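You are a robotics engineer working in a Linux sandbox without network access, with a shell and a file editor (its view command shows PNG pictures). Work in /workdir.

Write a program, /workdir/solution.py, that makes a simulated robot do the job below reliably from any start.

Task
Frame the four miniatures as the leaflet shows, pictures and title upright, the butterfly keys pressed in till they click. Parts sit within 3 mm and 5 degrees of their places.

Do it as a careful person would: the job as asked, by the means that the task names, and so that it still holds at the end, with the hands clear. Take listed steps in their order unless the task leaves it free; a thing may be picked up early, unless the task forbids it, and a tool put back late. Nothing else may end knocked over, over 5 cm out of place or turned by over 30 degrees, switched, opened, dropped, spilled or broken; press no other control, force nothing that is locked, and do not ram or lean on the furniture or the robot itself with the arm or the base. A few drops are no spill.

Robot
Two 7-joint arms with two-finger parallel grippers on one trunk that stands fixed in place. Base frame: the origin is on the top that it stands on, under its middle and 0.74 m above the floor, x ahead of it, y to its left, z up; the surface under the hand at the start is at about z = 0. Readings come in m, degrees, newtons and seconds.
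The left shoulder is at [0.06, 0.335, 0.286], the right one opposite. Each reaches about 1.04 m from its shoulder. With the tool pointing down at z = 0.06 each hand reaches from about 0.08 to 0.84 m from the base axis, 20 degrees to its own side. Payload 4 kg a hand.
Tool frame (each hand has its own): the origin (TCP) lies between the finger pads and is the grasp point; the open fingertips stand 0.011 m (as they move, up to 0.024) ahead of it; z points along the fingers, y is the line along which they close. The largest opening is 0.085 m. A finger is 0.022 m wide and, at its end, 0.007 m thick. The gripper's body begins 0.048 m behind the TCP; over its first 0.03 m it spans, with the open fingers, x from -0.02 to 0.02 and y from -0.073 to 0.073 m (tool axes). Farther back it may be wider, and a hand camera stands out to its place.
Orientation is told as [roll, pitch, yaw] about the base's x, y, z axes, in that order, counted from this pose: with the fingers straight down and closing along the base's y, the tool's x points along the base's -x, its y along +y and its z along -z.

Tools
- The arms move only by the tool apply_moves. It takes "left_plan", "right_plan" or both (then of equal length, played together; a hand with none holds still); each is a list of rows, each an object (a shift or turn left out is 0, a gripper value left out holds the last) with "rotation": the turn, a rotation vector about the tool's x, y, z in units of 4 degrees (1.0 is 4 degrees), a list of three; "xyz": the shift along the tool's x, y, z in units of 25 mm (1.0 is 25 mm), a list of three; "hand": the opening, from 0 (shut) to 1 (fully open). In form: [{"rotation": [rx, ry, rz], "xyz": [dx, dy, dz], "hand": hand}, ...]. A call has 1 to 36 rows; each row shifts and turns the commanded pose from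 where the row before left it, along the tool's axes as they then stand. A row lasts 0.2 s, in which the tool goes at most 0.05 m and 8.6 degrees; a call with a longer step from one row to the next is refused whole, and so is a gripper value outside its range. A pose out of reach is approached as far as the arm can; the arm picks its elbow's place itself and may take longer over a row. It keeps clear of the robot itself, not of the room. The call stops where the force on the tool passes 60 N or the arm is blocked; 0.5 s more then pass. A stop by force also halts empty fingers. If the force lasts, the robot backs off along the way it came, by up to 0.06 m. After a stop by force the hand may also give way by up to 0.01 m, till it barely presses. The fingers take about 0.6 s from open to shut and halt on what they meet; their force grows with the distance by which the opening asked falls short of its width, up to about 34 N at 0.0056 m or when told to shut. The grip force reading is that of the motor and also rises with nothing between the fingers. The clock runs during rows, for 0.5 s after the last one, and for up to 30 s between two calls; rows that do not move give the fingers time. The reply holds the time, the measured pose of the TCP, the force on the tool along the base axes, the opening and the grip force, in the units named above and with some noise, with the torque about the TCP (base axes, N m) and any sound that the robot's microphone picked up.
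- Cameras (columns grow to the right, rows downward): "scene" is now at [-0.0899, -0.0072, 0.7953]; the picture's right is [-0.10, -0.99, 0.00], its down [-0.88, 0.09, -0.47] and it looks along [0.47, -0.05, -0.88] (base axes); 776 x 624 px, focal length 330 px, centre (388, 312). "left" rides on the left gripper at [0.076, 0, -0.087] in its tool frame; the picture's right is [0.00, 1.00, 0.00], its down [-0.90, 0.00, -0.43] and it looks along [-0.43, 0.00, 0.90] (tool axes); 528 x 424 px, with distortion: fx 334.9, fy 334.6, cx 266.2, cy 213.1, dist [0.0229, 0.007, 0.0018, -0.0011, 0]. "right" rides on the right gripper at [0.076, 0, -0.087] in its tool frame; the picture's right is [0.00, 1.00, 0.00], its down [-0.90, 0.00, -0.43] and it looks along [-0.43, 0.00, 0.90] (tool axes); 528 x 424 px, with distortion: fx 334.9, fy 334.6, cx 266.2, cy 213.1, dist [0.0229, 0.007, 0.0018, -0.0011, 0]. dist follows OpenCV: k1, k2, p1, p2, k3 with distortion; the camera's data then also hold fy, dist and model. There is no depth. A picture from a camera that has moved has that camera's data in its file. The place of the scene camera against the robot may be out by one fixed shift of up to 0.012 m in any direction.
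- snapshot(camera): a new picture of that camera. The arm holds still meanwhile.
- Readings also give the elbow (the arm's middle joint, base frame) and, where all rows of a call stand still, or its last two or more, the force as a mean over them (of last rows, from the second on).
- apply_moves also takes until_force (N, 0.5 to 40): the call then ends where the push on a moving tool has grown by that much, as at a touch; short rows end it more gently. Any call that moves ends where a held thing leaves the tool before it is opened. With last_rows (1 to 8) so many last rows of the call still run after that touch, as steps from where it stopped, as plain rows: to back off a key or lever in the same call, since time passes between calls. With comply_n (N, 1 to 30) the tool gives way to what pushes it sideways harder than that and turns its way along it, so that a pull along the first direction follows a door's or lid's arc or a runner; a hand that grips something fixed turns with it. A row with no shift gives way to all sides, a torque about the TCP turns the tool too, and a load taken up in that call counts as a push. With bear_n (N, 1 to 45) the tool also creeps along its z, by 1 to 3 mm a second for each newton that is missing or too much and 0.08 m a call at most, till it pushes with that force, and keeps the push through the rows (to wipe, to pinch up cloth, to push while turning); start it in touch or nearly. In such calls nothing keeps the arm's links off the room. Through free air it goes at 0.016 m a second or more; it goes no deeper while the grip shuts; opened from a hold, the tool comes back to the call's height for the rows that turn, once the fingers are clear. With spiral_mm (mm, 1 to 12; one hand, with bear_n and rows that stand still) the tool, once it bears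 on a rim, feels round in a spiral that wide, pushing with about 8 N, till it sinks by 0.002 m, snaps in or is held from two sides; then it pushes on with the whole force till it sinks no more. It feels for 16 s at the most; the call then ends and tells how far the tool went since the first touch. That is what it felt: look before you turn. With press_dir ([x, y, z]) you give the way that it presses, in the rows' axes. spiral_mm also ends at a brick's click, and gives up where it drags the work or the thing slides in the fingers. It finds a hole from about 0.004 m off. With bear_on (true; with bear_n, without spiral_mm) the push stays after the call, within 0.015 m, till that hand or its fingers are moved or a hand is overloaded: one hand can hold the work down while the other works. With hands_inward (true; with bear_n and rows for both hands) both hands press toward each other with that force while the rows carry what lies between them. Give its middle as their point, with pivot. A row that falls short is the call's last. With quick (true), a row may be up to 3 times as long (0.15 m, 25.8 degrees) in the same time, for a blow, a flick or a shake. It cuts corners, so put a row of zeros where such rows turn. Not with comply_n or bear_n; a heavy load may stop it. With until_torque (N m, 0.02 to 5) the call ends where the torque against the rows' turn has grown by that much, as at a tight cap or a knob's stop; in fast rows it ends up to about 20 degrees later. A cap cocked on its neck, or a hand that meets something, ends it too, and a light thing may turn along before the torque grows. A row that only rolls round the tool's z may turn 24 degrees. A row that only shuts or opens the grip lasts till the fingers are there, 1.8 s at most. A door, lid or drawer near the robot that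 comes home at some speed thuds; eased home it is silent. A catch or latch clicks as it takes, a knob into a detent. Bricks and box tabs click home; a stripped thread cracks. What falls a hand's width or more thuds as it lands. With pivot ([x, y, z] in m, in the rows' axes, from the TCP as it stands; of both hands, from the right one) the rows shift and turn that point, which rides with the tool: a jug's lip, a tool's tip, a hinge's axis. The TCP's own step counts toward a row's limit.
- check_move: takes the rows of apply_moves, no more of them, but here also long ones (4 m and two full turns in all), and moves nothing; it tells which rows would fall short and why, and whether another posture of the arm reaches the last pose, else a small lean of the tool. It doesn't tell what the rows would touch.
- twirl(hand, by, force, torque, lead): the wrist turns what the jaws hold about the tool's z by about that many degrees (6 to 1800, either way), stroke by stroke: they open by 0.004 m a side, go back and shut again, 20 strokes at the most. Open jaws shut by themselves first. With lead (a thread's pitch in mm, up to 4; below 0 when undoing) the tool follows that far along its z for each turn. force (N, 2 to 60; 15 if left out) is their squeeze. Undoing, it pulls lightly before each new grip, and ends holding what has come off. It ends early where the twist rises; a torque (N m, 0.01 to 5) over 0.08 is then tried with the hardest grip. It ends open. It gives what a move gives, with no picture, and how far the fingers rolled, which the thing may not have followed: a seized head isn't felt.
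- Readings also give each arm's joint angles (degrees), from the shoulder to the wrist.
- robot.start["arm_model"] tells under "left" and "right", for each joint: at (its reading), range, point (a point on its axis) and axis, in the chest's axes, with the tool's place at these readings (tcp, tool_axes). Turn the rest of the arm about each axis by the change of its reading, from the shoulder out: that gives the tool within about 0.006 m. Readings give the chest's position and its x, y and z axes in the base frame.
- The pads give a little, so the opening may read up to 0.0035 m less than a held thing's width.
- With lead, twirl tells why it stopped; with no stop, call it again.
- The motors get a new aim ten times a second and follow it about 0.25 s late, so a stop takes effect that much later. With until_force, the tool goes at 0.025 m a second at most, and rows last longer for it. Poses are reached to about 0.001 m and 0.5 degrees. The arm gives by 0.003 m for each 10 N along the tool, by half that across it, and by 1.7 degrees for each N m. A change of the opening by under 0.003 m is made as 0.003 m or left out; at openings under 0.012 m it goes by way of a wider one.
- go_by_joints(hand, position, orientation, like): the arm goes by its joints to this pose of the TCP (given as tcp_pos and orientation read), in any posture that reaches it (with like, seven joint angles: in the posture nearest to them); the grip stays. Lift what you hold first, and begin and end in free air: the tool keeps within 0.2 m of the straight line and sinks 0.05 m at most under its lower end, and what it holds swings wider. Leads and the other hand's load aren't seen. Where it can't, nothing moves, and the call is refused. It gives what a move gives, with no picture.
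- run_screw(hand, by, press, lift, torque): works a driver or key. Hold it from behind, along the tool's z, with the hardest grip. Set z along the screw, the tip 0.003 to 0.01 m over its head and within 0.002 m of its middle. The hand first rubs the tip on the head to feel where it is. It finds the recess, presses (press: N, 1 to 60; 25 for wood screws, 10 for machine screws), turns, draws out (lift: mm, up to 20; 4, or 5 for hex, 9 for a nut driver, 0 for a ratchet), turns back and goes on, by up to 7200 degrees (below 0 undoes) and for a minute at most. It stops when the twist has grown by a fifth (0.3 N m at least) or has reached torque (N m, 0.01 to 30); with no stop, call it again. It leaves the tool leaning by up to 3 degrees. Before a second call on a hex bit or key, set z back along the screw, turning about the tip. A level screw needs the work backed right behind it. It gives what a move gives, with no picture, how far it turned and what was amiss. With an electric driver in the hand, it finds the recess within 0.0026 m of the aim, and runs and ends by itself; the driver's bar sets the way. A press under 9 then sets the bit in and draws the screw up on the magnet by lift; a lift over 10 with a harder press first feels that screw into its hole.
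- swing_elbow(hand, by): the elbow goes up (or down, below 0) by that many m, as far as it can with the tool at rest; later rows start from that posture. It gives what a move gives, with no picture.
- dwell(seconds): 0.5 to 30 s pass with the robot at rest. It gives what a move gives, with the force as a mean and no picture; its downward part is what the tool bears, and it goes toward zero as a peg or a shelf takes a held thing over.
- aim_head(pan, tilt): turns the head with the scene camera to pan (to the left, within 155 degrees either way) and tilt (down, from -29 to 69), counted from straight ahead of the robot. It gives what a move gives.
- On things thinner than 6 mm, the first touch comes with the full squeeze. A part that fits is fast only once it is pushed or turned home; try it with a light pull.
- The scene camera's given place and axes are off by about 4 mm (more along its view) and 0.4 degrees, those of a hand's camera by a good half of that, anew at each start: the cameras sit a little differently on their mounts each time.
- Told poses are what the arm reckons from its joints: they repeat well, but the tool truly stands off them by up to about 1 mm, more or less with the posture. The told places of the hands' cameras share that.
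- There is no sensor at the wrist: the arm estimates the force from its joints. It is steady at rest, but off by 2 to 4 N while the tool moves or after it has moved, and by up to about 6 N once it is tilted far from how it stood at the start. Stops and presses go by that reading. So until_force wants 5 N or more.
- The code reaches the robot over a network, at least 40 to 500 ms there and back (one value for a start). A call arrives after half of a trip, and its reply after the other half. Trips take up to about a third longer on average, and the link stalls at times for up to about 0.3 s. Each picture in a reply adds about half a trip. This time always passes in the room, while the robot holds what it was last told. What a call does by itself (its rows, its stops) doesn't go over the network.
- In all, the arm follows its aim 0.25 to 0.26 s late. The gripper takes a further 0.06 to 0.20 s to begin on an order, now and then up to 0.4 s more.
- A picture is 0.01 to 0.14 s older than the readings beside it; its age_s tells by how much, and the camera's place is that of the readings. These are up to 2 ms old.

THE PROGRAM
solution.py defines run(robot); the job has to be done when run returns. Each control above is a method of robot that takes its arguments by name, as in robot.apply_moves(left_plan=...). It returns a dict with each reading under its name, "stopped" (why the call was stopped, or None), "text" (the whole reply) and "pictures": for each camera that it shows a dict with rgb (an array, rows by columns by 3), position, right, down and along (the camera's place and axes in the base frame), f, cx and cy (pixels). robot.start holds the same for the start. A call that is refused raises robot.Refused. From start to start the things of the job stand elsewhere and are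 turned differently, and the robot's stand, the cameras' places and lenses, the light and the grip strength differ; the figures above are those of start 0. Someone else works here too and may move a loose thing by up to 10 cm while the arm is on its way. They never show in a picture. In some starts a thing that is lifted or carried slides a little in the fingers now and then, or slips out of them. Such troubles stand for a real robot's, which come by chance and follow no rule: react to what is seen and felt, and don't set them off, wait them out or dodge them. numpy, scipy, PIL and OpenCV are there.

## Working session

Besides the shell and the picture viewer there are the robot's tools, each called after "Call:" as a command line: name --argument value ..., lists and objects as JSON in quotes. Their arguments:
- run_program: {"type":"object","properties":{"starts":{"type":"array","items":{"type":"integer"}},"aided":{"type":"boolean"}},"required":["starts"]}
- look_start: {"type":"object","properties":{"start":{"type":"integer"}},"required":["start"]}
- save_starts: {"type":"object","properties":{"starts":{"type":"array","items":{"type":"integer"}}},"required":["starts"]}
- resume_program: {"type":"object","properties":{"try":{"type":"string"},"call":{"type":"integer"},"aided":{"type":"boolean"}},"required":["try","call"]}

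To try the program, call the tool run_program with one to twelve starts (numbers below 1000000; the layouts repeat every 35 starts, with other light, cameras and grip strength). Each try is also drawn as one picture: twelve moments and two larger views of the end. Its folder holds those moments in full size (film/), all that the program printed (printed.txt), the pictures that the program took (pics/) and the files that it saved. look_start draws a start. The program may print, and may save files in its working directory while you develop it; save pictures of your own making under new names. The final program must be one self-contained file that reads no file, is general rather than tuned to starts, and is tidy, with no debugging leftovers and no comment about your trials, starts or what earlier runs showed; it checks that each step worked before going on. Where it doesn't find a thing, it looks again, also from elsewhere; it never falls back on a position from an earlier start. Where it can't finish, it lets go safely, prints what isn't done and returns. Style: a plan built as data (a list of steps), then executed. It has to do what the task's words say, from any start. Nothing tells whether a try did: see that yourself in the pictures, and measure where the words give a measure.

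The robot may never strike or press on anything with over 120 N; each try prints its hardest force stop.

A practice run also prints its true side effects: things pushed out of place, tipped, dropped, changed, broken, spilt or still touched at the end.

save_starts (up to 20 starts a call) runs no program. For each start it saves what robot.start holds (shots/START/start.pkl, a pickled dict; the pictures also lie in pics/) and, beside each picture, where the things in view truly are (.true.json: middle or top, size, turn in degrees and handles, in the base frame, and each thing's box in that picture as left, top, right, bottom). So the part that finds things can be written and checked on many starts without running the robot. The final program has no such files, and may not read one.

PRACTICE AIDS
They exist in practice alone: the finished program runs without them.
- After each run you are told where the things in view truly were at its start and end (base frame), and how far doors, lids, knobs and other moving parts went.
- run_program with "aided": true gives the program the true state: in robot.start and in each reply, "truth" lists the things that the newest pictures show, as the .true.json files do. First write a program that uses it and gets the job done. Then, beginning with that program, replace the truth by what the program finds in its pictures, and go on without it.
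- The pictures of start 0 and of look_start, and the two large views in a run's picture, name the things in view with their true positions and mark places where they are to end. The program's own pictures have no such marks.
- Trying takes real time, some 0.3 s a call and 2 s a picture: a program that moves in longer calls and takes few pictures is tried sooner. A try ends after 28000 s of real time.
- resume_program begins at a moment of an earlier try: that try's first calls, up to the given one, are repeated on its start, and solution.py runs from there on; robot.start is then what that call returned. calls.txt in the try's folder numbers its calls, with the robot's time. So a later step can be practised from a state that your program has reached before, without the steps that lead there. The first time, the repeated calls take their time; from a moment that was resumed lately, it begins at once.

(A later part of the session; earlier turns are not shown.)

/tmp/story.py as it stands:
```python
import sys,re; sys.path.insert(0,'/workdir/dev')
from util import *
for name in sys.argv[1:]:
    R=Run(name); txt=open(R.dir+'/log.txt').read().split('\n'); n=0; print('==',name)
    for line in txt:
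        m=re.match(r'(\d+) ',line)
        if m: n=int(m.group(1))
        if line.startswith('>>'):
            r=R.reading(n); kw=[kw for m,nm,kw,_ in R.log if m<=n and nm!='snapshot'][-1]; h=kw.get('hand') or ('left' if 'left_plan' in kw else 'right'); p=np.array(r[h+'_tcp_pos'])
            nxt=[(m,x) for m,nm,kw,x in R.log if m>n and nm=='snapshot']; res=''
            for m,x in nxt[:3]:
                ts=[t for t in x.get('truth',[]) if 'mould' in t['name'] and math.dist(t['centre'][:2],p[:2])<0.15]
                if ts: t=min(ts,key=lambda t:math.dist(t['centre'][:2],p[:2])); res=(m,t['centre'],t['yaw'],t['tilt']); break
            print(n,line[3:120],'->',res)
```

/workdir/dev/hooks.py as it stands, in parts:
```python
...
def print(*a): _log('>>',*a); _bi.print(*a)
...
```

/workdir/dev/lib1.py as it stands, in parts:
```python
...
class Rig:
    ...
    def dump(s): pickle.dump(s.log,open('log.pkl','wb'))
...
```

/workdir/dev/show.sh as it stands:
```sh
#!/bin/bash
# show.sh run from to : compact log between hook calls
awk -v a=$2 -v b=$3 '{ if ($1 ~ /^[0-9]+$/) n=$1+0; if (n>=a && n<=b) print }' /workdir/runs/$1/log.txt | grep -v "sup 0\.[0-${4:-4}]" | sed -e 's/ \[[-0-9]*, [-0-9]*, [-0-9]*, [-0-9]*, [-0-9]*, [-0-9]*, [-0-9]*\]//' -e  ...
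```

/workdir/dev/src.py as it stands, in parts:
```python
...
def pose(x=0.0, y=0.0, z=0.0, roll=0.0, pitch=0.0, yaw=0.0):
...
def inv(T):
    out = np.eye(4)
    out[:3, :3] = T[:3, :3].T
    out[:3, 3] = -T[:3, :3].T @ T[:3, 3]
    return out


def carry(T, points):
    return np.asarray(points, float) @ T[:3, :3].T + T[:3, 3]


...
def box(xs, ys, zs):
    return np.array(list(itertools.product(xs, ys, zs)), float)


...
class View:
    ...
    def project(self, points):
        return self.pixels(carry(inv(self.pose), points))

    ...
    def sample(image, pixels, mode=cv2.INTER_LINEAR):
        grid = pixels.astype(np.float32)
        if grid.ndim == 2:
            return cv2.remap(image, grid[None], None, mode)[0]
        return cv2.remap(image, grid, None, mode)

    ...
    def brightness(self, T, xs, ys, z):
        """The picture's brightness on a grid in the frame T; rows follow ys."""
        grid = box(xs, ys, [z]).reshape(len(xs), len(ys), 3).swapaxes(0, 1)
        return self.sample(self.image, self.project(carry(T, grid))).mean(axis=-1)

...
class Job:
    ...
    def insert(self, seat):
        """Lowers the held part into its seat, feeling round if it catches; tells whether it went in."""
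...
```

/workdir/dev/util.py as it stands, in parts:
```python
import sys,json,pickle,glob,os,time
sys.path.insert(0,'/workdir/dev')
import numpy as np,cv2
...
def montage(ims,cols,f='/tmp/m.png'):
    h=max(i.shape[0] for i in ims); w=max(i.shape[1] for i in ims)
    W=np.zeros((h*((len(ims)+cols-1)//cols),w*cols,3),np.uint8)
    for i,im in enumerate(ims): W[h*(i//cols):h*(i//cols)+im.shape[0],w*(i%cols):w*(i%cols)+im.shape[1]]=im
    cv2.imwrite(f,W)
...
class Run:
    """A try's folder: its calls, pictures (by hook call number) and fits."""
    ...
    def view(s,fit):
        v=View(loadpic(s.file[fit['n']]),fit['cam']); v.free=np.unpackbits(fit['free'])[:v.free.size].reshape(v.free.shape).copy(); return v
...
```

Call:
run_program --starts '[3,8,9,16,18,19]' --aided true

```text
start 3: the program ran to its end; ended at 555 s after 223 calls; force stops 0; side effects: none; picture: runs/017_start3/film.png
truly, at the start (base frame, m): green miniature painting middle [0.51, 0.181, 0.006], turned 91.0 degrees; yellow miniature painting middle [0.239, -0.057, 0.006], turned -90.0 degrees; red miniature painting middle [0.468, -0.046, 0.006], turned 1.0 degrees; blue miniature painting middle [0.434, 0.356, 0.006], turned -151.0 degrees; pinned moulding middle [0.243, -0.275, 0.016], turned 3.0 degrees; moulding middle [0.208, 0.458, 0.011], turned 41.0 degrees; moulding middle [0.402, -0.182, 0.011], turned 6.0 degrees; moulding middle [0.516, 0.343, 0.011], turned -95.0 degrees; title plate middle [0.611, -0.21, 0.005], turned 1.0 degrees; butterfly key middle [0.1, 0.215, 0.007], turned 139.0 degrees; butterfly key middle [0.095, 0.132, 0.007], turned -159.0 degrees; butterfly key middle [0.354, 0.479, 0.007], turned 39.0 degrees; butterfly key middle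 [0.438, 0.537, 0.007], turned 157.0 degrees; frame back middle [0.345, 0.13, 0.015], turned -90.0 degrees; leaflet middle [0.67, 0.161, 0.133], turned -90.0 degrees; shut pencil case middle [0.365, 0.685, 0.017], turned -82.0 degrees
truly, at the end (base frame, m): green miniature painting middle [0.51, 0.181, 0.006], turned 91.0 degrees; yellow miniature painting middle [0.239, -0.057, 0.006], turned -90.0 degrees; red miniature painting middle [0.468, -0.046, 0.006], turned 1.0 degrees; blue miniature painting middle [0.434, 0.356, 0.006], turned -151.0 degrees; pinned moulding middle [0.249, 0.13, 0.031], turned -90.0 degrees; moulding middle [0.442, 0.13, 0.026], turned 90.0 degrees; moulding middle [0.345, 0.034, 0.026], turned 0.0 degrees; moulding middle [0.251, 0.345, 0.011], turned 154.0 degrees; title plate middle [0.611, -0.21, 0.005], turned 1.0 degrees; butterfly key middle [0.1, 0.215, 0.007], turned 139.0 degrees; butterfly key middle [0.095, 0.132, 0.007], turned -159.0 degrees; butterfly key middle [0.354, 0.479, 0.007], turned 39.0 degrees; butterfly key middle [0.438, 0.537, 0.007], turned 157.0 degrees; shut pencil case middle [0.365, 0.685, 0.017], turned -82.0 degrees; sketchbook middle [0.355, -0.765, 0.009], turned -85.0 degrees
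upset: there is no free way for the arm
upset: there is no free way for the arm
let fall [405.34, -190.39, 15.04, 70.0, 0.0, -90.0]
on side MOULDING_ON_SHORT_SIDE
upset: the moulding is out of reach
let fall [260.0, 319.27, 15.04, -70.0, 0.0, 0.0]
upset: the moulding is out of reach
fit the top moulding: the moulding does not go in
The miniatures are framed.
calls 223 sim 554.9 real 925

start 8: the program ran to its end; ended at 430 s after 172 calls; force stops 0; side effects: none; picture: runs/017_start8/film.png
truly, at the start (base frame, m): green miniature painting middle [0.325, 0.11, 0.006], turned 139.0 degrees; yellow miniature painting middle [0.299, -0.363, 0.006], turned 43.0 degrees; red miniature painting middle [0.446, -0.361, 0.006], turned -47.0 degrees; blue miniature painting middle [0.177, 0.118, 0.006], turned 66.0 degrees; pinned moulding middle [0.358, -0.461, 0.016], turned 0.0 degrees; moulding middle [0.366, 0.201, 0.011], turned -2.0 degrees; moulding middle [0.188, -0.223, 0.011], turned 0.0 degrees; moulding middle [0.427, 0.278, 0.011], turned 5.0 degrees; title plate middle [0.393, -0.237, 0.005], turned 5.0 degrees; butterfly key middle [0.152, 0.034, 0.007], turned 112.0 degrees; butterfly key middle [0.396, 0.119, 0.007], turned -156.0 degrees; butterfly key middle [0.192, -0.109, 0.007], turned -127.0 degrees; butterfly key middle [0.386, 0.386, 0.007], turned -68.0 degrees; leaflet middle [0.64, -0.13, 0.133], turned -84.0 degrees; frame back middle [0.345, -0.07, 0.015], turned -90.0 degrees; shut pencil case middle [0.365, 0.485, 0.017], turned -82.0 degrees
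truly, at the end (base frame, m): green miniature painting middle [0.325, 0.11, 0.006], turned 139.0 degrees; yellow miniature painting middle [0.299, -0.363, 0.006], turned 43.0 degrees; red miniature painting middle [0.446, -0.361, 0.006], turned -47.0 degrees; blue miniature painting middle [0.177, 0.118, 0.006], turned 66.0 degrees; pinned moulding middle [0.249, -0.07, 0.031], turned -90.0 degrees; moulding middle [0.345, -0.166, 0.026], turned 0.0 degrees; moulding middle [0.188, -0.223, 0.011], turned 0.0 degrees; moulding middle [0.472, 0.248, 0.016], turned 90.0 degrees; title plate middle [0.393, -0.237, 0.005], turned 5.0 degrees; butterfly key middle [0.152, 0.034, 0.007], turned 112.0 degrees; butterfly key middle [0.396, 0.119, 0.007], turned -156.0 degrees; butterfly key middle [0.192, -0.109, 0.007], turned -127.0 degrees; butterfly key middle [0.386, 0.386, 0.007], turned -68.0 degrees; sketchbook middle [0.355, -0.625, 0.009], turned -95.0 degrees; shut pencil case middle [0.365, 0.485, 0.017], turned -82.0 degrees
upset: a pose is out of reach
upset: a pose is out of reach
upset: the moulding is out of reach
upset: the moulding is out of reach
let fall [495.34, 249.69, 15.04, -70.0, 0.0, 90.0]
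on side MOULDING_ON_SHORT_SIDE
fit the top moulding: the arm cannot get there
fit the top moulding: the arm cannot get there
fit the top moulding: the arm cannot get there
fit the top moulding: the arm cannot get there
fit the top moulding: the arm cannot get there
fit the top moulding: the arm cannot get there
fit the top moulding: the arm cannot get there
fit the top moulding: the arm cannot get there
Not done: fit the top moulding
calls 172 sim 429.6 real 698

start 9: the program ran to its end; ended at 2352 s after 800 calls; force stops 0; side effects: none; picture: runs/017_start9/film.png
truly, at the start (base frame, m): green miniature painting middle [0.567, 0.258, 0.006], turned -37.0 degrees; yellow miniature painting middle [0.388, -0.245, 0.006], turned 91.0 degrees; red miniature painting middle [0.276, -0.254, 0.006], turned 60.0 degrees; blue miniature painting middle [0.418, 0.344, 0.006], turned 104.0 degrees; pinned moulding middle [0.296, -0.458, 0.016], turned -174.0 degrees; moulding middle [0.124, 0.152, 0.011], turned 174.0 degrees; moulding middle [0.268, -0.369, 0.011], turned 2.0 degrees; moulding middle [0.306, 0.246, 0.011], turned 10.0 degrees; title plate middle [0.468, -0.405, 0.005], turned 66.0 degrees; butterfly key middle [0.287, 0.104, 0.007], turned -69.0 degrees; butterfly key middle [0.496, -0.101, 0.007], turned 12.0 degrees; butterfly key middle [0.169, -0.013, 0.007], turned -38.0 degrees; butterfly key middle [0.143, 0.253, 0.007], turned -136.0 degrees; shut pencil case middle [0.365, 0.485, 0.017], turned -82.0 degrees; brush tin middle [0.688, 0.517, 0.101], turned -90.0 degrees; leaflet middle [0.65, -0.067, 0.133], turned -96.0 degrees
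truly, at the end (base frame, m): green miniature painting middle [0.567, 0.258, 0.006], turned -37.0 degrees; yellow miniature painting middle [0.388, -0.245, 0.006], turned 91.0 degrees; red miniature painting middle [0.276, -0.254, 0.006], turned 60.0 degrees; blue miniature painting middle [0.418, 0.344, 0.006], turned 104.0 degrees; pinned moulding middle [0.249, -0.069, 0.031], turned -91.0 degrees; moulding middle [0.26, -0.416, 0.028], turned 58.0 degrees; moulding middle [0.268, -0.369, 0.011], turned 2.0 degrees; moulding middle [0.302, -0.373, 0.057], turned 3.0 degrees; title plate middle [0.468, -0.405, 0.005], turned 66.0 degrees; butterfly key middle [0.287, 0.104, 0.007], turned -69.0 degrees; butterfly key middle [0.496, -0.101, 0.007], turned 12.0 degrees; butterfly key middle [0.169, -0.013, 0.007], turned -38.0 degrees; butterfly key middle [0.143, 0.253, 0.007], turned -136.0 degrees; frame back middle [0.345, -0.07, 0.015], turned -90.0 degrees; shut pencil case middle [0.365, 0.485, 0.017], turned -82.0 degrees
upset: a pose is out of reach
upset: a pose is out of reach
upset: the moulding is out of reach
let fall [251.05, -404.93, 15.04, 70.0, -0.0, 60.0]
let fall [300.24, 218.15, 13.86, 60.0, 0.0, 30.0]
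on side MOULDING_ON_SHORT_SIDE
fit the right moulding: the moulding does not go in
fit the right moulding: no moulding is to be found
fit the right moulding: no moulding is to be found
fit the right moulding: no moulding is to be found
CRASH RuntimeError('too many calls') [(1594, 'stand_clear'), (928, 'park'), (885, 'travel'), (1654, 'call')]
calls 802 sim 2351.4 real 3941

start 16: the program ran to its end; ended at 484 s after 227 calls; force stops 0; side effects: none; picture: runs/017_start16/film.png
truly, at the start (base frame, m): green miniature painting middle [0.241, 0.394, 0.006], turned -7.0 degrees; yellow miniature painting middle [0.52, 0.3, 0.006], turned -161.0 degrees; red miniature painting middle [0.506, 0.082, 0.006], turned 2.0 degrees; blue miniature painting middle [0.449, 0.517, 0.006], turned 158.0 degrees; pinned moulding middle [0.4, -0.184, 0.016], turned 1.0 degrees; moulding middle [0.078, 0.494, 0.011], turned -172.0 degrees; moulding middle [0.198, -0.059, 0.011], turned 139.0 degrees; moulding middle [0.444, 0.645, 0.011], turned -14.0 degrees; title plate middle [0.534, -0.084, 0.005], turned -77.0 degrees; butterfly key middle [0.513, 0.379, 0.007], turned 75.0 degrees; butterfly key middle [0.122, 0.179, 0.007], turned 161.0 degrees; butterfly key middle [0.147, 0.119, 0.007], turned -138.0 degrees; butterfly key middle [0.351, 0.458, 0.007], turned 44.0 degrees; frame back middle [0.345, 0.23, 0.015], turned -90.0 degrees; leaflet middle [0.669, 0.23, 0.133], turned -90.0 degrees; sketchbook middle [0.355, -0.325, 0.009], turned -95.0 degrees
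truly, at the end (base frame, m): green miniature painting middle [0.241, 0.394, 0.006], turned -7.0 degrees; yellow miniature painting middle [0.52, 0.3, 0.006], turned -161.0 degrees; red miniature painting middle [0.506, 0.082, 0.006], turned 2.0 degrees; blue miniature painting middle [0.449, 0.517, 0.006], turned 158.0 degrees; pinned moulding middle [0.249, 0.231, 0.031], turned -90.0 degrees; moulding middle [0.078, 0.494, 0.011], turned -172.0 degrees; moulding middle [0.441, 0.229, 0.026], turned 90.0 degrees; moulding middle [0.344, 0.134, 0.026], turned 0.0 degrees; title plate middle [0.534, -0.084, 0.005], turned -77.0 degrees; butterfly key middle [0.513, 0.379, 0.007], turned 75.0 degrees; butterfly key middle [0.122, 0.179, 0.007], turned 161.0 degrees; butterfly key middle [0.147, 0.119, 0.007], turned -138.0 degrees; butterfly key middle [0.351, 0.458, 0.007], turned 44.0 degrees; sketchbook middle [0.355, -0.665, 0.009], turned -85.0 degrees; shut pencil case middle [0.365, 0.785, 0.017], turned -82.0 degrees
let fall [395.0, -180.91, 15.04, -70.0, 0.0, 0.0]
let fall [395.0, -180.1, 13.86, -60.0, 0.0, 0.0]
on side MOULDING_ON_SHORT_SIDE
let fall [313.95, 564.25, 15.04, 70.0, 0.0, -120.0]
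on side MOULDING_ON_SHORT_SIDE
let fall [223.95, -45.41, 15.04, -70.0, 0.0, 120.0]
on side MOULDING_ON_SHORT_SIDE
The miniatures are framed.
calls 227 sim 484.5 real 837

start 18: the program ran to its end; ended at 559 s after 201 calls; force stops 0; side effects: none; picture: runs/017_start18/film.png
truly, at the start (base frame, m): green miniature painting middle [0.574, 0.217, 0.006], turned -107.0 degrees; yellow miniature painting middle [0.513, -0.016, 0.006], turned 21.0 degrees; red miniature painting middle [0.526, -0.384, 0.006], turned -135.0 degrees; blue miniature painting middle [0.479, 0.168, 0.006], turned -87.0 degrees; pinned moulding middle [0.207, -0.444, 0.016], turned -7.0 degrees; moulding middle [0.332, 0.231, 0.011], turned 0.0 degrees; moulding middle [0.437, -0.257, 0.011], turned -157.0 degrees; moulding middle [0.295, 0.387, 0.011], turned -177.0 degrees; title plate middle [0.18, -0.154, 0.005], turned 96.0 degrees; butterfly key middle [0.317, 0.095, 0.007], turned -151.0 degrees; butterfly key middle [0.346, 0.16, 0.007], turned 36.0 degrees; butterfly key middle [0.438, 0.078, 0.007], turned -3.0 degrees; frame back middle [0.345, -0.07, 0.015], turned -90.0 degrees; leaflet middle [0.669, -0.07, 0.133], turned -90.0 degrees; shut pencil case middle [0.365, 0.485, 0.017], turned -82.0 degrees; brush tin middle [0.688, 0.517, 0.101], turned -90.0 degrees
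truly, at the end (base frame, m): green miniature painting middle [0.574, 0.217, 0.006], turned -107.0 degrees; yellow miniature painting middle [0.513, -0.016, 0.006], turned 21.0 degrees; red miniature painting middle [0.526, -0.384, 0.006], turned -135.0 degrees; blue miniature painting middle [0.479, 0.168, 0.006], turned -87.0 degrees; pinned moulding middle [0.249, -0.07, 0.031], turned -90.0 degrees; moulding middle [0.345, -0.166, 0.026], turned 0.0 degrees; moulding middle [0.441, -0.07, 0.026], turned 90.0 degrees; moulding middle [0.295, 0.387, 0.011], turned -177.0 degrees; title plate middle [0.18, -0.154, 0.005], turned 96.0 degrees; butterfly key middle [0.317, 0.095, 0.007], turned -151.0 degrees; butterfly key middle [0.346, 0.16, 0.007], turned 36.0 degrees; butterfly key middle [0.438, 0.078, 0.007], turned -3.0 degrees; sketchbook middle [0.355, -0.625, 0.009], turned -95.0 degrees; shut pencil case middle [0.365, 0.485, 0.017], turned -82.0 degrees
upset: the moulding is out of reach
upset: the moulding is out of reach
let fall [310.17, 278.91, 15.04, 70.0, 0.0, -30.0]
on side MOULDING_ON_SHORT_SIDE
upset: the moulding is out of reach
let fall [395.0, -299.71, 15.04, -70.0, 0.0, -180.0]
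on side MOULDING_ON_SHORT_SIDE
The miniatures are framed.
calls 201 sim 558.8 real 878

start 19: the program ran to its end; ended at 577 s after 220 calls; force stops 0; side effects: none; picture: runs/017_start19/film.png
truly, at the start (base frame, m): green miniature painting middle [0.378, 0.146, 0.006], turned 157.0 degrees; yellow miniature painting middle [0.198, -0.271, 0.006], turned -1.0 degrees; red miniature painting middle [0.498, -0.281, 0.006], turned -48.0 degrees; blue miniature painting middle [0.483, 0.2, 0.006], turned 102.0 degrees; pinned moulding middle [0.347, -0.345, 0.016], turned 111.0 degrees; moulding middle [0.269, 0.247, 0.011], turned 2.0 degrees; moulding middle [0.602, -0.461, 0.011], turned 103.0 degrees; moulding middle [0.338, 0.325, 0.011], turned -9.0 degrees; title plate middle [0.505, -0.044, 0.005], turned 124.0 degrees; butterfly key middle [0.211, 0.19, 0.007], turned -153.0 degrees; butterfly key middle [0.483, 0.128, 0.007], turned 28.0 degrees; butterfly key middle [0.112, 0.222, 0.007], turned -48.0 degrees; butterfly key middle [0.279, 0.13, 0.007], turned -3.0 degrees; frame back middle [0.345, -0.07, 0.015], turned -90.0 degrees; leaflet middle [0.669, -0.07, 0.133], turned -90.0 degrees; shut pencil case middle [0.365, 0.485, 0.017], turned -82.0 degrees
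truly, at the end (base frame, m): green miniature painting middle [0.378, 0.146, 0.006], turned 157.0 degrees; yellow miniature painting middle [0.198, -0.271, 0.006], turned -1.0 degrees; red miniature painting middle [0.505, -0.279, 0.006], turned -53.0 degrees; blue miniature painting middle [0.483, 0.2, 0.006], turned 102.0 degrees; pinned moulding middle [0.249, -0.069, 0.031], turned -90.0 degrees; moulding middle [0.345, -0.166, 0.026], turned 0.0 degrees; moulding middle [0.441, -0.069, 0.026], turned 90.0 degrees; moulding middle [0.335, 0.31, 0.011], turned -9.0 degrees; title plate middle [0.505, -0.044, 0.005], turned 124.0 degrees; butterfly key middle [0.211, 0.19, 0.007], turned -153.0 degrees; butterfly key middle [0.483, 0.128, 0.007], turned 28.0 degrees; butterfly key middle [0.112, 0.222, 0.007], turned -48.0 degrees; butterfly key middle [0.279, 0.13, 0.007], turned -3.0 degrees; sketchbook middle [0.355, -0.625, 0.009], turned -95.0 degrees; shut pencil case middle [0.365, 0.485, 0.017], turned -82.0 degrees
let fall [341.05, -364.31, 15.04, -70.0, 0.0, -120.0]
on side MOULDING_ON_SHORT_SIDE
fit the pinned moulding: the moulding slipped out of the fingers
let fall [299.83, -320.53, 15.04, 70.0, 0.0, 30.0]
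upset: the moulding slipped out of the fingers
upset: the moulding is out of reach
let fall [448.95, -404.31, 15.04, -70.0, 0.0, 120.0]
upset: a pose is out of reach
upset: a pose is out of reach
The miniatures are framed.
calls 220 sim 577.4 real 958
```

```bash
cd /workdir; python3 /tmp/story.py 017_start{3,8,9,16,18,19} | grep -v "out of reach ->" | cut -c1-190
```

```text
== 017_start3
30 upset: there is no free way for the arm -> (39, [0.26, -0.27, 0.016], 0.0, 0)
35 laid moulding MOULDING False [260.0, -270.39, 0.0, 0.0, 0.0, 0.0] False -> (39, [0.26, -0.27, 0.016], 0.0, 0)
44 upset: there is no free way for the arm -> (53, [0.26, -0.27, 0.016], 0.0, 0)
49 laid moulding MOULDING False [260.0, -270.39, 0.0, 0.0, 0.0, 0.0] False -> (53, [0.26, -0.27, 0.016], 0.0, 0)
81 let fall [405.34, -190.39, 15.04, 70.0, 0.0, -90.0] -> (88, [0.382, -0.187, 0.016], -90.0, 90)
95 on side MOULDING_ON_SHORT_SIDE -> (97, [0.382, -0.187, 0.016], -90.0, 90)
109 laid moulding MOULDING_ON_SHORT_SIDE True [395.0, -138.5, 0.0, 0.0, 0.0, 0.0] False -> (114, [0.363, -0.161, 0.011], -180.0, 0)
149 let fall [260.0, 319.27, 15.04, -70.0, 0.0, 0.0] -> (153, [0.255, 0.34, 0.016], -4.0, 90)
174 laid moulding MOULDING_ON_SHORT_SIDE True [254.05, 359.31, 0.0, 0.0, 0.0, 150.0] True -> (179, [0.207, 0.46, 0.011], 40.0, 0)
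198 fit the top moulding: the moulding does not go in -> (208, [0.345, 0.034, 0.026], 0.0, 0)
204 laid moulding MOULDING False [395.0, -130.39, 0.0, 0.0, 0.0, 0.0] False -> (208, [0.393, -0.131, 0.011], 1.0, 0)
223 The miniatures are framed. -> 
== 017_start8
42 laid moulding MOULDING False [350.0, -470.31, 0.0, 0.0, 0.0, 0.0] False -> (46, [0.349, -0.47, 0.016], 0.0, 0)
59 laid moulding MOULDING False [350.0, -470.31, 0.0, 0.0, 0.0, 0.0] False -> (63, [0.35, -0.47, 0.016], 0.0, 0)
121 let fall [495.34, 249.69, 15.04, -70.0, 0.0, 90.0] -> (125, [0.472, 0.248, 0.016], 90.0, 90)
130 on side MOULDING_ON_SHORT_SIDE -> (132, [0.472, 0.248, 0.016], 90.0, 90)
134 fit the top moulding: the arm cannot get there -> (137, [0.472, 0.248, 0.016], 90.0, 90)
139 fit the top moulding: the arm cannot get there -> (142, [0.472, 0.248, 0.016], 90.0, 90)
144 fit the top moulding: the arm cannot get there -> (147, [0.472, 0.248, 0.016], 90.0, 90)
149 fit the top moulding: the arm cannot get there -> (152, [0.472, 0.248, 0.016], 90.0, 90)
154 fit the top moulding: the arm cannot get there -> (157, [0.472, 0.248, 0.016], 90.0, 90)
159 fit the top moulding: the arm cannot get there -> (162, [0.472, 0.248, 0.016], 90.0, 90)
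164 fit the top moulding: the arm cannot get there -> (167, [0.472, 0.248, 0.016], 90.0, 90)
169 fit the top moulding: the arm cannot get there -> 
172 Not done: fit the top moulding -> 
== 017_start9
44 laid moulding MOULDING False [305.0, -450.1, 0.0, 0.0, 0.0, 0.0] False -> (48, [0.306, -0.45, 0.016], 0.0, 0)
58 laid moulding MOULDING False [305.0, -450.1, 0.0, 0.0, 0.0, 0.0] False -> (62, [0.304, -0.45, 0.016], 0.0, 0)
88 laid moulding MOULDING False [305.0, 209.9, 0.0, 0.0, 0.0, 150.0] False -> (92, [0.305, 0.211, 0.011], 150.0, 0)
106 let fall [251.05, -404.93, 15.04, 70.0, -0.0, 60.0] -> (110, [0.259, -0.414, 0.028], 55.0, 10)
127 let fall [300.24, 218.15, 13.86, 60.0, 0.0, 30.0] -> (131, [0.312, 0.193, 0.016], 33.0, 90)
137 on side MOULDING_ON_SHORT_SIDE -> (139, [0.312, 0.193, 0.016], 33.0, 90)
152 laid moulding MOULDING_ON_SHORT_SIDE True [350.0, 221.79, 0.0, 0.0, 0.0, 0.0] False -> (157, [0.317, 0.2, 0.011], 1.0, 180)
175 fit the right moulding: the moulding does not go in -> (184, [0.249, -0.069, 0.031], -91.0, 0)
181 laid moulding MOULDING False [305.0, -370.1, 0.0, 0.0, 0.0, 180.0] True -> (184, [0.302, -0.373, 0.057], 3.0, 170)
351 fit the right moulding: no moulding is to be found -> 
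518 fit the right moulding: no moulding is to be found -> 
682 fit the right moulding: no moulding is to be found -> 
800 CRASH RuntimeError('too many calls') [(1594, 'stand_clear'), (928, 'park'), (885, 'travel'), (1654, 'call')] -> 
== 017_start16
41 let fall [395.0, -180.91, 15.04, -70.0, 0.0, 0.0] -> (46, [0.396, -0.176, 0.016], 2.0, 0)
63 let fall [395.0, -180.1, 13.86, -60.0, 0.0, 0.0] -> (67, [0.399, -0.142, 0.016], 4.0, 90)
71 on side MOULDING_ON_SHORT_SIDE -> (73, [0.399, -0.142, 0.016], 4.0, 90)
85 laid moulding MOULDING_ON_SHORT_SIDE True [395.0, -182.47, 0.0, 0.0, 0.0, 180.0] False -> (90, [0.396, -0.159, 0.016], 180.0, 0)
124 let fall [313.95, 564.25, 15.04, 70.0, 0.0, -120.0] -> (128, [0.294, 0.582, 0.016], -118.0, 90)
132 on side MOULDING_ON_SHORT_SIDE -> (134, [0.294, 0.582, 0.016], -118.0, 90)
147 laid moulding MOULDING_ON_LONG_SIDE True [294.7, 575.37, 0.0, 0.0, 0.0, 60.0] False -> (152, [0.313, 0.561, 0.011], -120.0, 0)
181 let fall [223.95, -45.41, 15.04, -70.0, 0.0, 120.0] -> (185, [0.199, -0.062, 0.016], 120.0, 90)
189 on side MOULDING_ON_SHORT_SIDE -> (191, [0.199, -0.062, 0.016], 120.0, 90)
204 laid moulding MOULDING_ON_SHORT_SIDE True [204.7, -64.63, 0.0, 0.0, 0.0, 60.0] False -> (209, [0.224, -0.077, 0.011], 60.0, 0)
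227 The miniatures are framed. -> 
== 017_start18
86 let fall [310.17, 278.91, 15.04, 70.0, 0.0, -30.0] -> (90, [0.3, 0.264, 0.016], -26.0, 90)
94 on side MOULDING_ON_SHORT_SIDE -> (96, [0.295, 0.387, 0.011], -177.0, 0)
108 laid moulding MOULDING_ON_SHORT_SIDE True [254.05, 280.25, 0.0, 0.0, 0.0, 30.0] False -> (115, [0.239, 0.244, 0.011], -150.0, 0)
158 let fall [395.0, -299.71, 15.04, -70.0, 0.0, -180.0] -> (162, [0.395, -0.328, 0.016], -180.0, 90)
166 on side MOULDING_ON_SHORT_SIDE -> (168, [0.345, -0.166, 0.026], 0.0, 0)
179 laid moulding MOULDING_ON_SHORT_SIDE True [389.05, -319.75, 0.0, 0.0, 0.0, 30.0] False -> (184, [0.401, -0.342, 0.011], 30.0, 0)
201 The miniatures are framed. -> 
== 017_start19
35 let fall [341.05, -364.31, 15.04, -70.0, 0.0, -120.0] -> (39, [0.366, -0.379, 0.016], -120.0, 90)
43 on side MOULDING_ON_SHORT_SIDE -> (45, [0.366, -0.379, 0.016], -120.0, 90)
58 laid moulding MOULDING_ON_SHORT_SIDE True [350.0, -357.59, 0.0, 0.0, 0.0, 0.0] False -> (63, [0.35, -0.379, 0.016], 0.0, 0)
71 fit the pinned moulding: the moulding slipped out of the fingers -> (74, [0.361, -0.313, 0.016], -20.0, 0)
107 let fall [299.83, -320.53, 15.04, 70.0, 0.0, 30.0] -> (111, [0.312, -0.335, 0.011], 28.0, 0)
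126 upset: the moulding slipped out of the fingers -> (129, [0.335, 0.31, 0.011], -9.0, 0)
169 let fall [448.95, -404.31, 15.04, -70.0, 0.0, 120.0] -> (173, [0.488, -0.382, 0.011], 118.0, 0)
187 laid moulding MOULDING False [440.0, -389.48, 0.0, 0.0, 0.0, 120.0] False -> (191, [0.44, -0.39, 0.011], 120.0, 0)
201 laid moulding MOULDING False [440.0, -389.48, 0.0, 0.0, 0.0, 120.0] False -> (205, [0.44, -0.39, 0.011], 120.0, 0)
220 The miniatures are framed. -> 
```

```bash
cd /workdir && dev/show.sh 017_start8 129 140 5 | cut -c1-170; python3 - <<'E'
import sys; sys.path.insert(0,'dev')
from util import *
R=Run('017_start8')
for n,nm,kw,r in R.log:
    if n in(133,134,138,139) and isinstance(r,dict): print(n,r['text'][:330].replace('\n',' | '), r.get('left_joint angles'))
E
dev/show.sh 017_start3 174 199 5 | cut -c1-150
```

```text
129 go_by r t 332.9 [377.4,248.3,175.0] [-35.1,0.2,90.1] F [-1.1,-1.9,-0.6] w 85.0 0.1 
130 snapshot right
 fit spot MOULDING_ON_SHORT_SIDE [472.04,247.9,0,0,0,89.84] d [-2.5,-2.34,0,0,0,-0.16] sup 0.94 seen 0.93
 fit spot MOULDING_ON_LONG_SIDE [472.04,238.94,0,0,0,89.81] d [-11.46,-2.34,0,0,0,-0.19] sup 0.79 seen 0.89
>> on side MOULDING_ON_SHORT_SIDE
131 go_by r t 336.9 [377.3,248.2,175.0] [-35.1,0.1,90.1] F [-0.9,-1.8,-0.6] w 85.0 0.1 
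132 snapshot right
 fit spot MOULDING_ON_SHORT_SIDE [471.99,248.2,0,0,0,89.79] d [-1.94,-2.19,0,0,0,-0.21] sup 0.93 seen 0.93
 fit spot MOULDING_ON_LONG_SIDE [471.99,239.26,0,0,0,89.76] d [-10.88,-2.19,0,0,0,-0.24] sup 0.77 seen 0.89
133 apply r t 341.9 [425.2,247.8,130.8] [-17.6,-0.2,89.8] F [-1.9,0.9,-0.3] w 35.1 0.1 
134 apply r t 342.7 [425.2,247.8,130.1] [-17.2,-0.2,89.8] F [-1.0,0.7,-0.3] w 35.1 0.2 
>> fit the top moulding: the arm cannot get there
135 apply r t 344.1 [425.2,247.9,131.0] [-17.2,-0.2,89.8] F [-1.9,0.5,-1.5] w 85.0 0.1 
136 go_by r t 347.6 [377.0,221.0,175.7] [-34.8,-10.0,89.9] F [-1.3,-0.1,-1.8] w 85.0 0.1 
137 snapshot right
 fit spot MOULDING_ON_SHORT_SIDE [472.27,248.15,0,0,0,89.82] d [-0.05,-0.28,0,0,0,-0.18] sup 0.93 seen 0.93
 fit spot MOULDING_ON_LONG_SIDE [472.25,236.3,0,0,0,89.83] d [-11.9,-0.26,0,0,0,-0.17] sup 0.79 seen 0.87
138 apply r t 352.7 [445.9,237.7,112.3] [-9.9,-10.0,89.7] F [-1.2,-1.0,-0.9] w 35.5 0.1 
139 apply r t 353.5 [446.8,238.1,112.2] [-9.4,-10.1,89.7] F [-1.2,-0.7,-0.1] w 35.5 0.1 
>> fit the top moulding: the arm cannot get there
140 apply r t 355.1 [447.2,237.7,111.7] [-9.4,-10.0,89.6] F [-1.8,-0.8,0.2] w 84.6 0.0 
133 time_s: 341.9 | left_tcp_pos: [0.1936, 0.6965, 0.3698] | left_orientation: [-0.1, -0.2, -110.1] | left_wrist_force: [1.0, -0.8, -1.6] | left_torque: [0.38, 0.02, 0.18] | left_grip_width: 0.085 | left_finger_force: 0.1 | left_joint angles: [-68.0, 10.6, 2.6, 83.1, -0.4, 86.6, 0.7] | left_elbow: [0.0839, 0.404, 0.699] | right_tcp_pos: [0.4252, 0.24 [-68.0, 10.6, 2.6, 83.1, -0.4, 86.6, 0.7]
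134 time_s: 342.7 | left_tcp_pos: [0.1935, 0.6966, 0.3699] | left_orientation: [-0.1, -0.2, -110.1] | left_wrist_force: [0.9, -0.9, -1.7] | left_torque: [0.4, 0.0, 0.18] | left_grip_width: 0.085 | left_finger_force: 0.1 | left_joint angles: [-68.0, 10.5, 2.6, 83.1, -0.4, 86.6, 0.7] | left_elbow: [0.0839, 0.404, 0.699] | right_tcp_pos: [0.4252, 0.2478 [-68.0, 10.5, 2.6, 83.1, -0.4, 86.6, 0.7]
138 time_s: 352.7 | left_tcp_pos: [0.1935, 0.6966, 0.3698] | left_orientation: [-0.1, -0.2, -110.1] | left_wrist_force: [0.8, -0.8, -1.8] | left_torque: [0.38, -0.01, 0.19] | left_grip_width: 0.085 | left_finger_force: 0.1 | left_joint angles: [-68.0, 10.6, 2.6, 83.1, -0.4, 86.6, 0.7] | left_elbow: [0.0839, 0.404, 0.699] | right_tcp_pos: [0.4459, 0.2 [-68.0, 10.6, 2.6, 83.1, -0.4, 86.6, 0.7]
139 time_s: 353.5 | left_tcp_pos: [0.1935, 0.6965, 0.3699] | left_orientation: [-0.1, -0.2, -110.1] | left_wrist_force: [1.1, -0.8, -1.6] | left_torque: [0.37, 0.03, 0.18] | left_grip_width: 0.085 | left_finger_force: 0.1 | left_joint angles: [-68.0, 10.6, 2.6, 83.1, -0.4, 86.6, 0.7] | left_elbow: [0.0839, 0.404, 0.699] | right_tcp_pos: [0.4468, 0.23 [-68.0, 10.6, 2.6, 83.1, -0.4, 86.6, 0.7]
174 apply l t 451.0 [264.7,418.2,78.1] [49.5,13.3,165.1] F [1.2,0.8,-0.6] w 27.4 0.0 
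>> laid moulding MOULDING_ON_SHORT_SIDE True [254.05,359.31,0,0,0,150.0] True
175 apply l t 452.3 [265.1,417.9,93.4] [49.5,13.3,165.1] F [-0.6,2.3,-2.6] w 27.4 0.2 
176 apply l t 453.8 [265.3,418.0,93.5] [49.6,13.3,165.0] F [-0.4,2.4,-2.4] w 84.7 0.1 
177 apply l t 455.0 [265.4,418.2,108.0] [49.5,13.3,165.1] F [0.9,2.0,-1.9] w 84.7 0.1 
178 go_by l t 458.5 [292.0,361.6,173.6] [0.2,9.7,45.2] F [-0.7,2.1,-0.9] w 84.7 0.1 
179 snapshot left
180 apply l t 460.1 [256.2,396.9,173.4] [0,9.9,45.3] F [0.2,0.4,0.3] w 84.7 0.0 
181 snapshot left
 fit sits group [344.29,130.42,15.01,-0.01,0,-90.33] d [-0.8,-1.13,0,-0.01,0,0.1] sup 0.68 seen 0.08
 fit spot MOULDING [251.29,345.24,0,0,0,-26.27] d [-3.23,0.25,0,0,0,0.73] sup 0.75 seen 1.00
 fit spot MOULDING [208.85,460.78,0,0,0,39.7] d [3.13,0.59,0,0,0,0.7] sup 0.90 seen 0.74
 fit resting MOULDING_ON_SHORT_SIDE [337.23,266.31,-3.86,14.77,-1.23,-0.12] d [0.33,7.74,-3.86,14.77,-1.23,-0.12] sup 0.70 seen 1.00
 fit resting MOULDING_ON_SHORT_SIDE [335.6,267.35,-9.21,21.49,-0.49,-0.28] d [-1.75,-0.35,-5.41,6.71,0.68,-0.35] sup 0.64 seen 0.89
 fit resting MOULDING_ON_SHORT_SIDE [331.64,265.47,9.33,9.11,-1.4,-0.04] d [1.47,4.67,-2.67,9.11,-1.4,-0.04] sup 0.68 seen 1.00
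 fit resting MOULDING_ON_SHORT_SIDE [331.17,277.31,13.83,33.96,0.31,-0.53] d [-0.37,12.4,2.58,24.84,1.62,-0.75] sup 0.72 seen 0.86
 fit resting MOULDING_ON_LONG_SIDE [338.36,247.99,-40.23,2.16,-7.81,1.83] d [1.47,-10.57,-40.23,2.16,-7.81,1.83] sup 0.61 seen 1.00
 fit resting MOULDING_ON_LONG_SIDE [325.8,254.49,-3.3,-5.99,-3.62,0.61] d [-4.38,-6.31,-15.3,-5.99,-3.62,0.61] sup 0.62 seen 1.00
182 go_by l t 471.4 [230.5,478.9,160.8] [-0.4,20.0,39.6] F [2.0,-1.4,0.6] w 84.7 0.0 
183 snapshot left
 fit inspect MOULDING [250.54,344.59,0,0,0,-26.29] d [-0.38,-0.92,0,0,0,-0.02] sup 0.81 seen 0.83
 fit spot MOULDING [207.23,459.71,0,0,0,39.7] d [-0.18,-1.23,0,0,0,0.7] sup 0.74 seen 1.00
 fit spot MOULDING [250.54,344.59,0,0,0,-26.29] d [-1.34,0.28,0,0,0,0.71] sup 0.81 seen 0.83
184 apply l t 476.4 [205.7,458.5,69.4] [0.2,20.1,39.7] F [-0.3,1.6,0.3] w 44.8 0.1 
185 snapshot left
 fit check_before_grip MOULDING [207.86,460.21,0,0,0,39.57] d [0.8,-0.01,0,0,0,-0.13] sup 0.81 seen 0.75
186 apply l {uf8.0} t 480.4 [205.7,458.5,33.2] [0.2,20.1,39.7] F [0.8,1.4,0.7] w 44.8 0.0 
187 apply l t 481.9 [205.7,458.6,33.4] [0.2,20.0,39.7] F [1.1,1.4,0.5] w 31.8 42.6 
188 apply l t 483.7 [205.9,459.1,94.3] [0.2,20.0,39.8] F [1.4,0.3,-1.4] w 31.8 43.4 
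189 go_by l t 486.6 [327.1,317.9,103.1] [2.1,19.2,64.1] F [0.6,1.3,-0.3] w 31.8 43.2 
190 go_by l t 489.8 [391.8,142.0,96.2] [-0.1,20.2,89.4] F [0.1,2.4,0.8] w 31.8 42.1 
191 snapshot left
 fit held moulding [391.44,145.63,62.79,-0.1,0.21,89.23] d [1.05,0.45,0,0,0.01,-0.2] sup 0.66 seen 0.49
 fit measure group [442.12,129.17,14.93,-0.01,0,89.64] d [0.3,-0.7,-0.08,-0.01,0,0.07] sup 0.92 seen 0.25
192 apply l t 492.4 [444.7,125.1,77.5] [0,19.8,89.9] F [-1.2,1.5,-1.4] w 31.8 42.8 
193 apply l {uf8.0} t 495.1 [442.7,125.5,61.4] [-0.3,19.4,89.8] F [-0.5,1.2,0.9] w 31.8 42.5 touch 
194 apply l t 496.4 [442.2,125.8,94.8] [0,20.1,89.8] F [-0.1,0.5,-1.0] w 31.8 42.8 
195 go_by l t 497.8 [391.7,142.1,97.1] [-0.1,20.1,89.4] F [3.1,1.7,-0.6] w 31.8 43.8 
196 snapshot left
 fit held moulding [391.37,146.02,63.69,-0.1,0.11,89.18] d [0.23,-0.02,0,0,0,-0.05] sup 0.66 seen 0.48
 fit measure group [442.07,129.27,15.0,0,0,89.63] d [0.39,-0.65,0,0,0,0.06] sup 0.98 seen 0.25
197 apply l t 500.6 [445.3,124.8,78.0] [0,20.1,89.9] F [0.3,2.9,-0.7] w 31.8 42.3 
198 apply l {uf8.0} t 503.3 [443.2,125.1,61.7] [-0.2,19.6,89.8] F [0.2,-0.1,0.0] w 31.8 43.1 touch 
>> fit the top moulding: the moulding does not go in
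199 apply l t 505.1 [442.2,125.1,93.9] [-0.2,19.7,89.8] F [-0.4,-0.2,-2.2] w 31.8 43.0 
```

```bash
cd /workdir && cat > /tmp/dir.py <<'E'
import sys; sys.path.insert(0,'/workdir/dev')
from util import *
rows=[]; ims=[]
for name in ['017_start%d'%s for s in (3,8,9,16,18,19)]:
    R=Run(name); L={n:r for n,nm,kw,r in R.log}
    best={}
    for f in R.fits:
        if f['who']=='spot' and isinstance(f['shape'],str) and 'SIDE' in f['shape'] and f['support']>0.7 and f['seen']>0.75:
            if f['n'] not in best or f['support']>best[f['n']]['support']: best[f['n']]=f
    for n,f in best.items():
        e=carry(inv(f['pose']),f['cam'][:3,3])
        if abs(e[1])<70 or (name=='017_start8' and n>140) or n>400: continue
        v=R.view(f); T=f['pose'] if e[1]>0 else f['pose']@pose(yaw=180)
        xs=np.arange(115,-115,-0.25); zs=np.arange(36,-4,-0.25)
        g=box(xs,[11],zs).reshape(len(xs),len(zs),3).swapaxes(0,1)
        im=v.sample(v.image,v.project(carry(T,g)))[...,::-1]; im=(255*np.clip(im/160,0,1)**0.7).astype(np.uint8).copy()
        holes, ends = (np.percentile(v.brightness(T @ pose(y=11, roll=90), np.r_[a, -a], b, 0), 15) for a, b in ((np.arange(47, 54), np.arange(13, 20)), (np.arange(86, 96), np.arange(7, 26))))
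        cv2.putText(im,'%s %d %s %.2f h%.0f e%.0f %s'%(name[4:],n,f['shape'][12:],f['support'],holes,ends,e.round()),(4,14),0,0.5,(255,255,255),1); ims.append(im[::2,::2] if 0 else im)
        rows.append((name,n,f['shape'],R.file[n],f['cam'],T))
pickle.dump(rows,open('/tmp/dir.pkl','wb')); print(len(rows))
montage([cv2.resize(i,None,fx=.7,fy=.7,interpolation=cv2.INTER_AREA) for i in ims],2)
E
python3 /tmp/dir.py
```

```text
23
```

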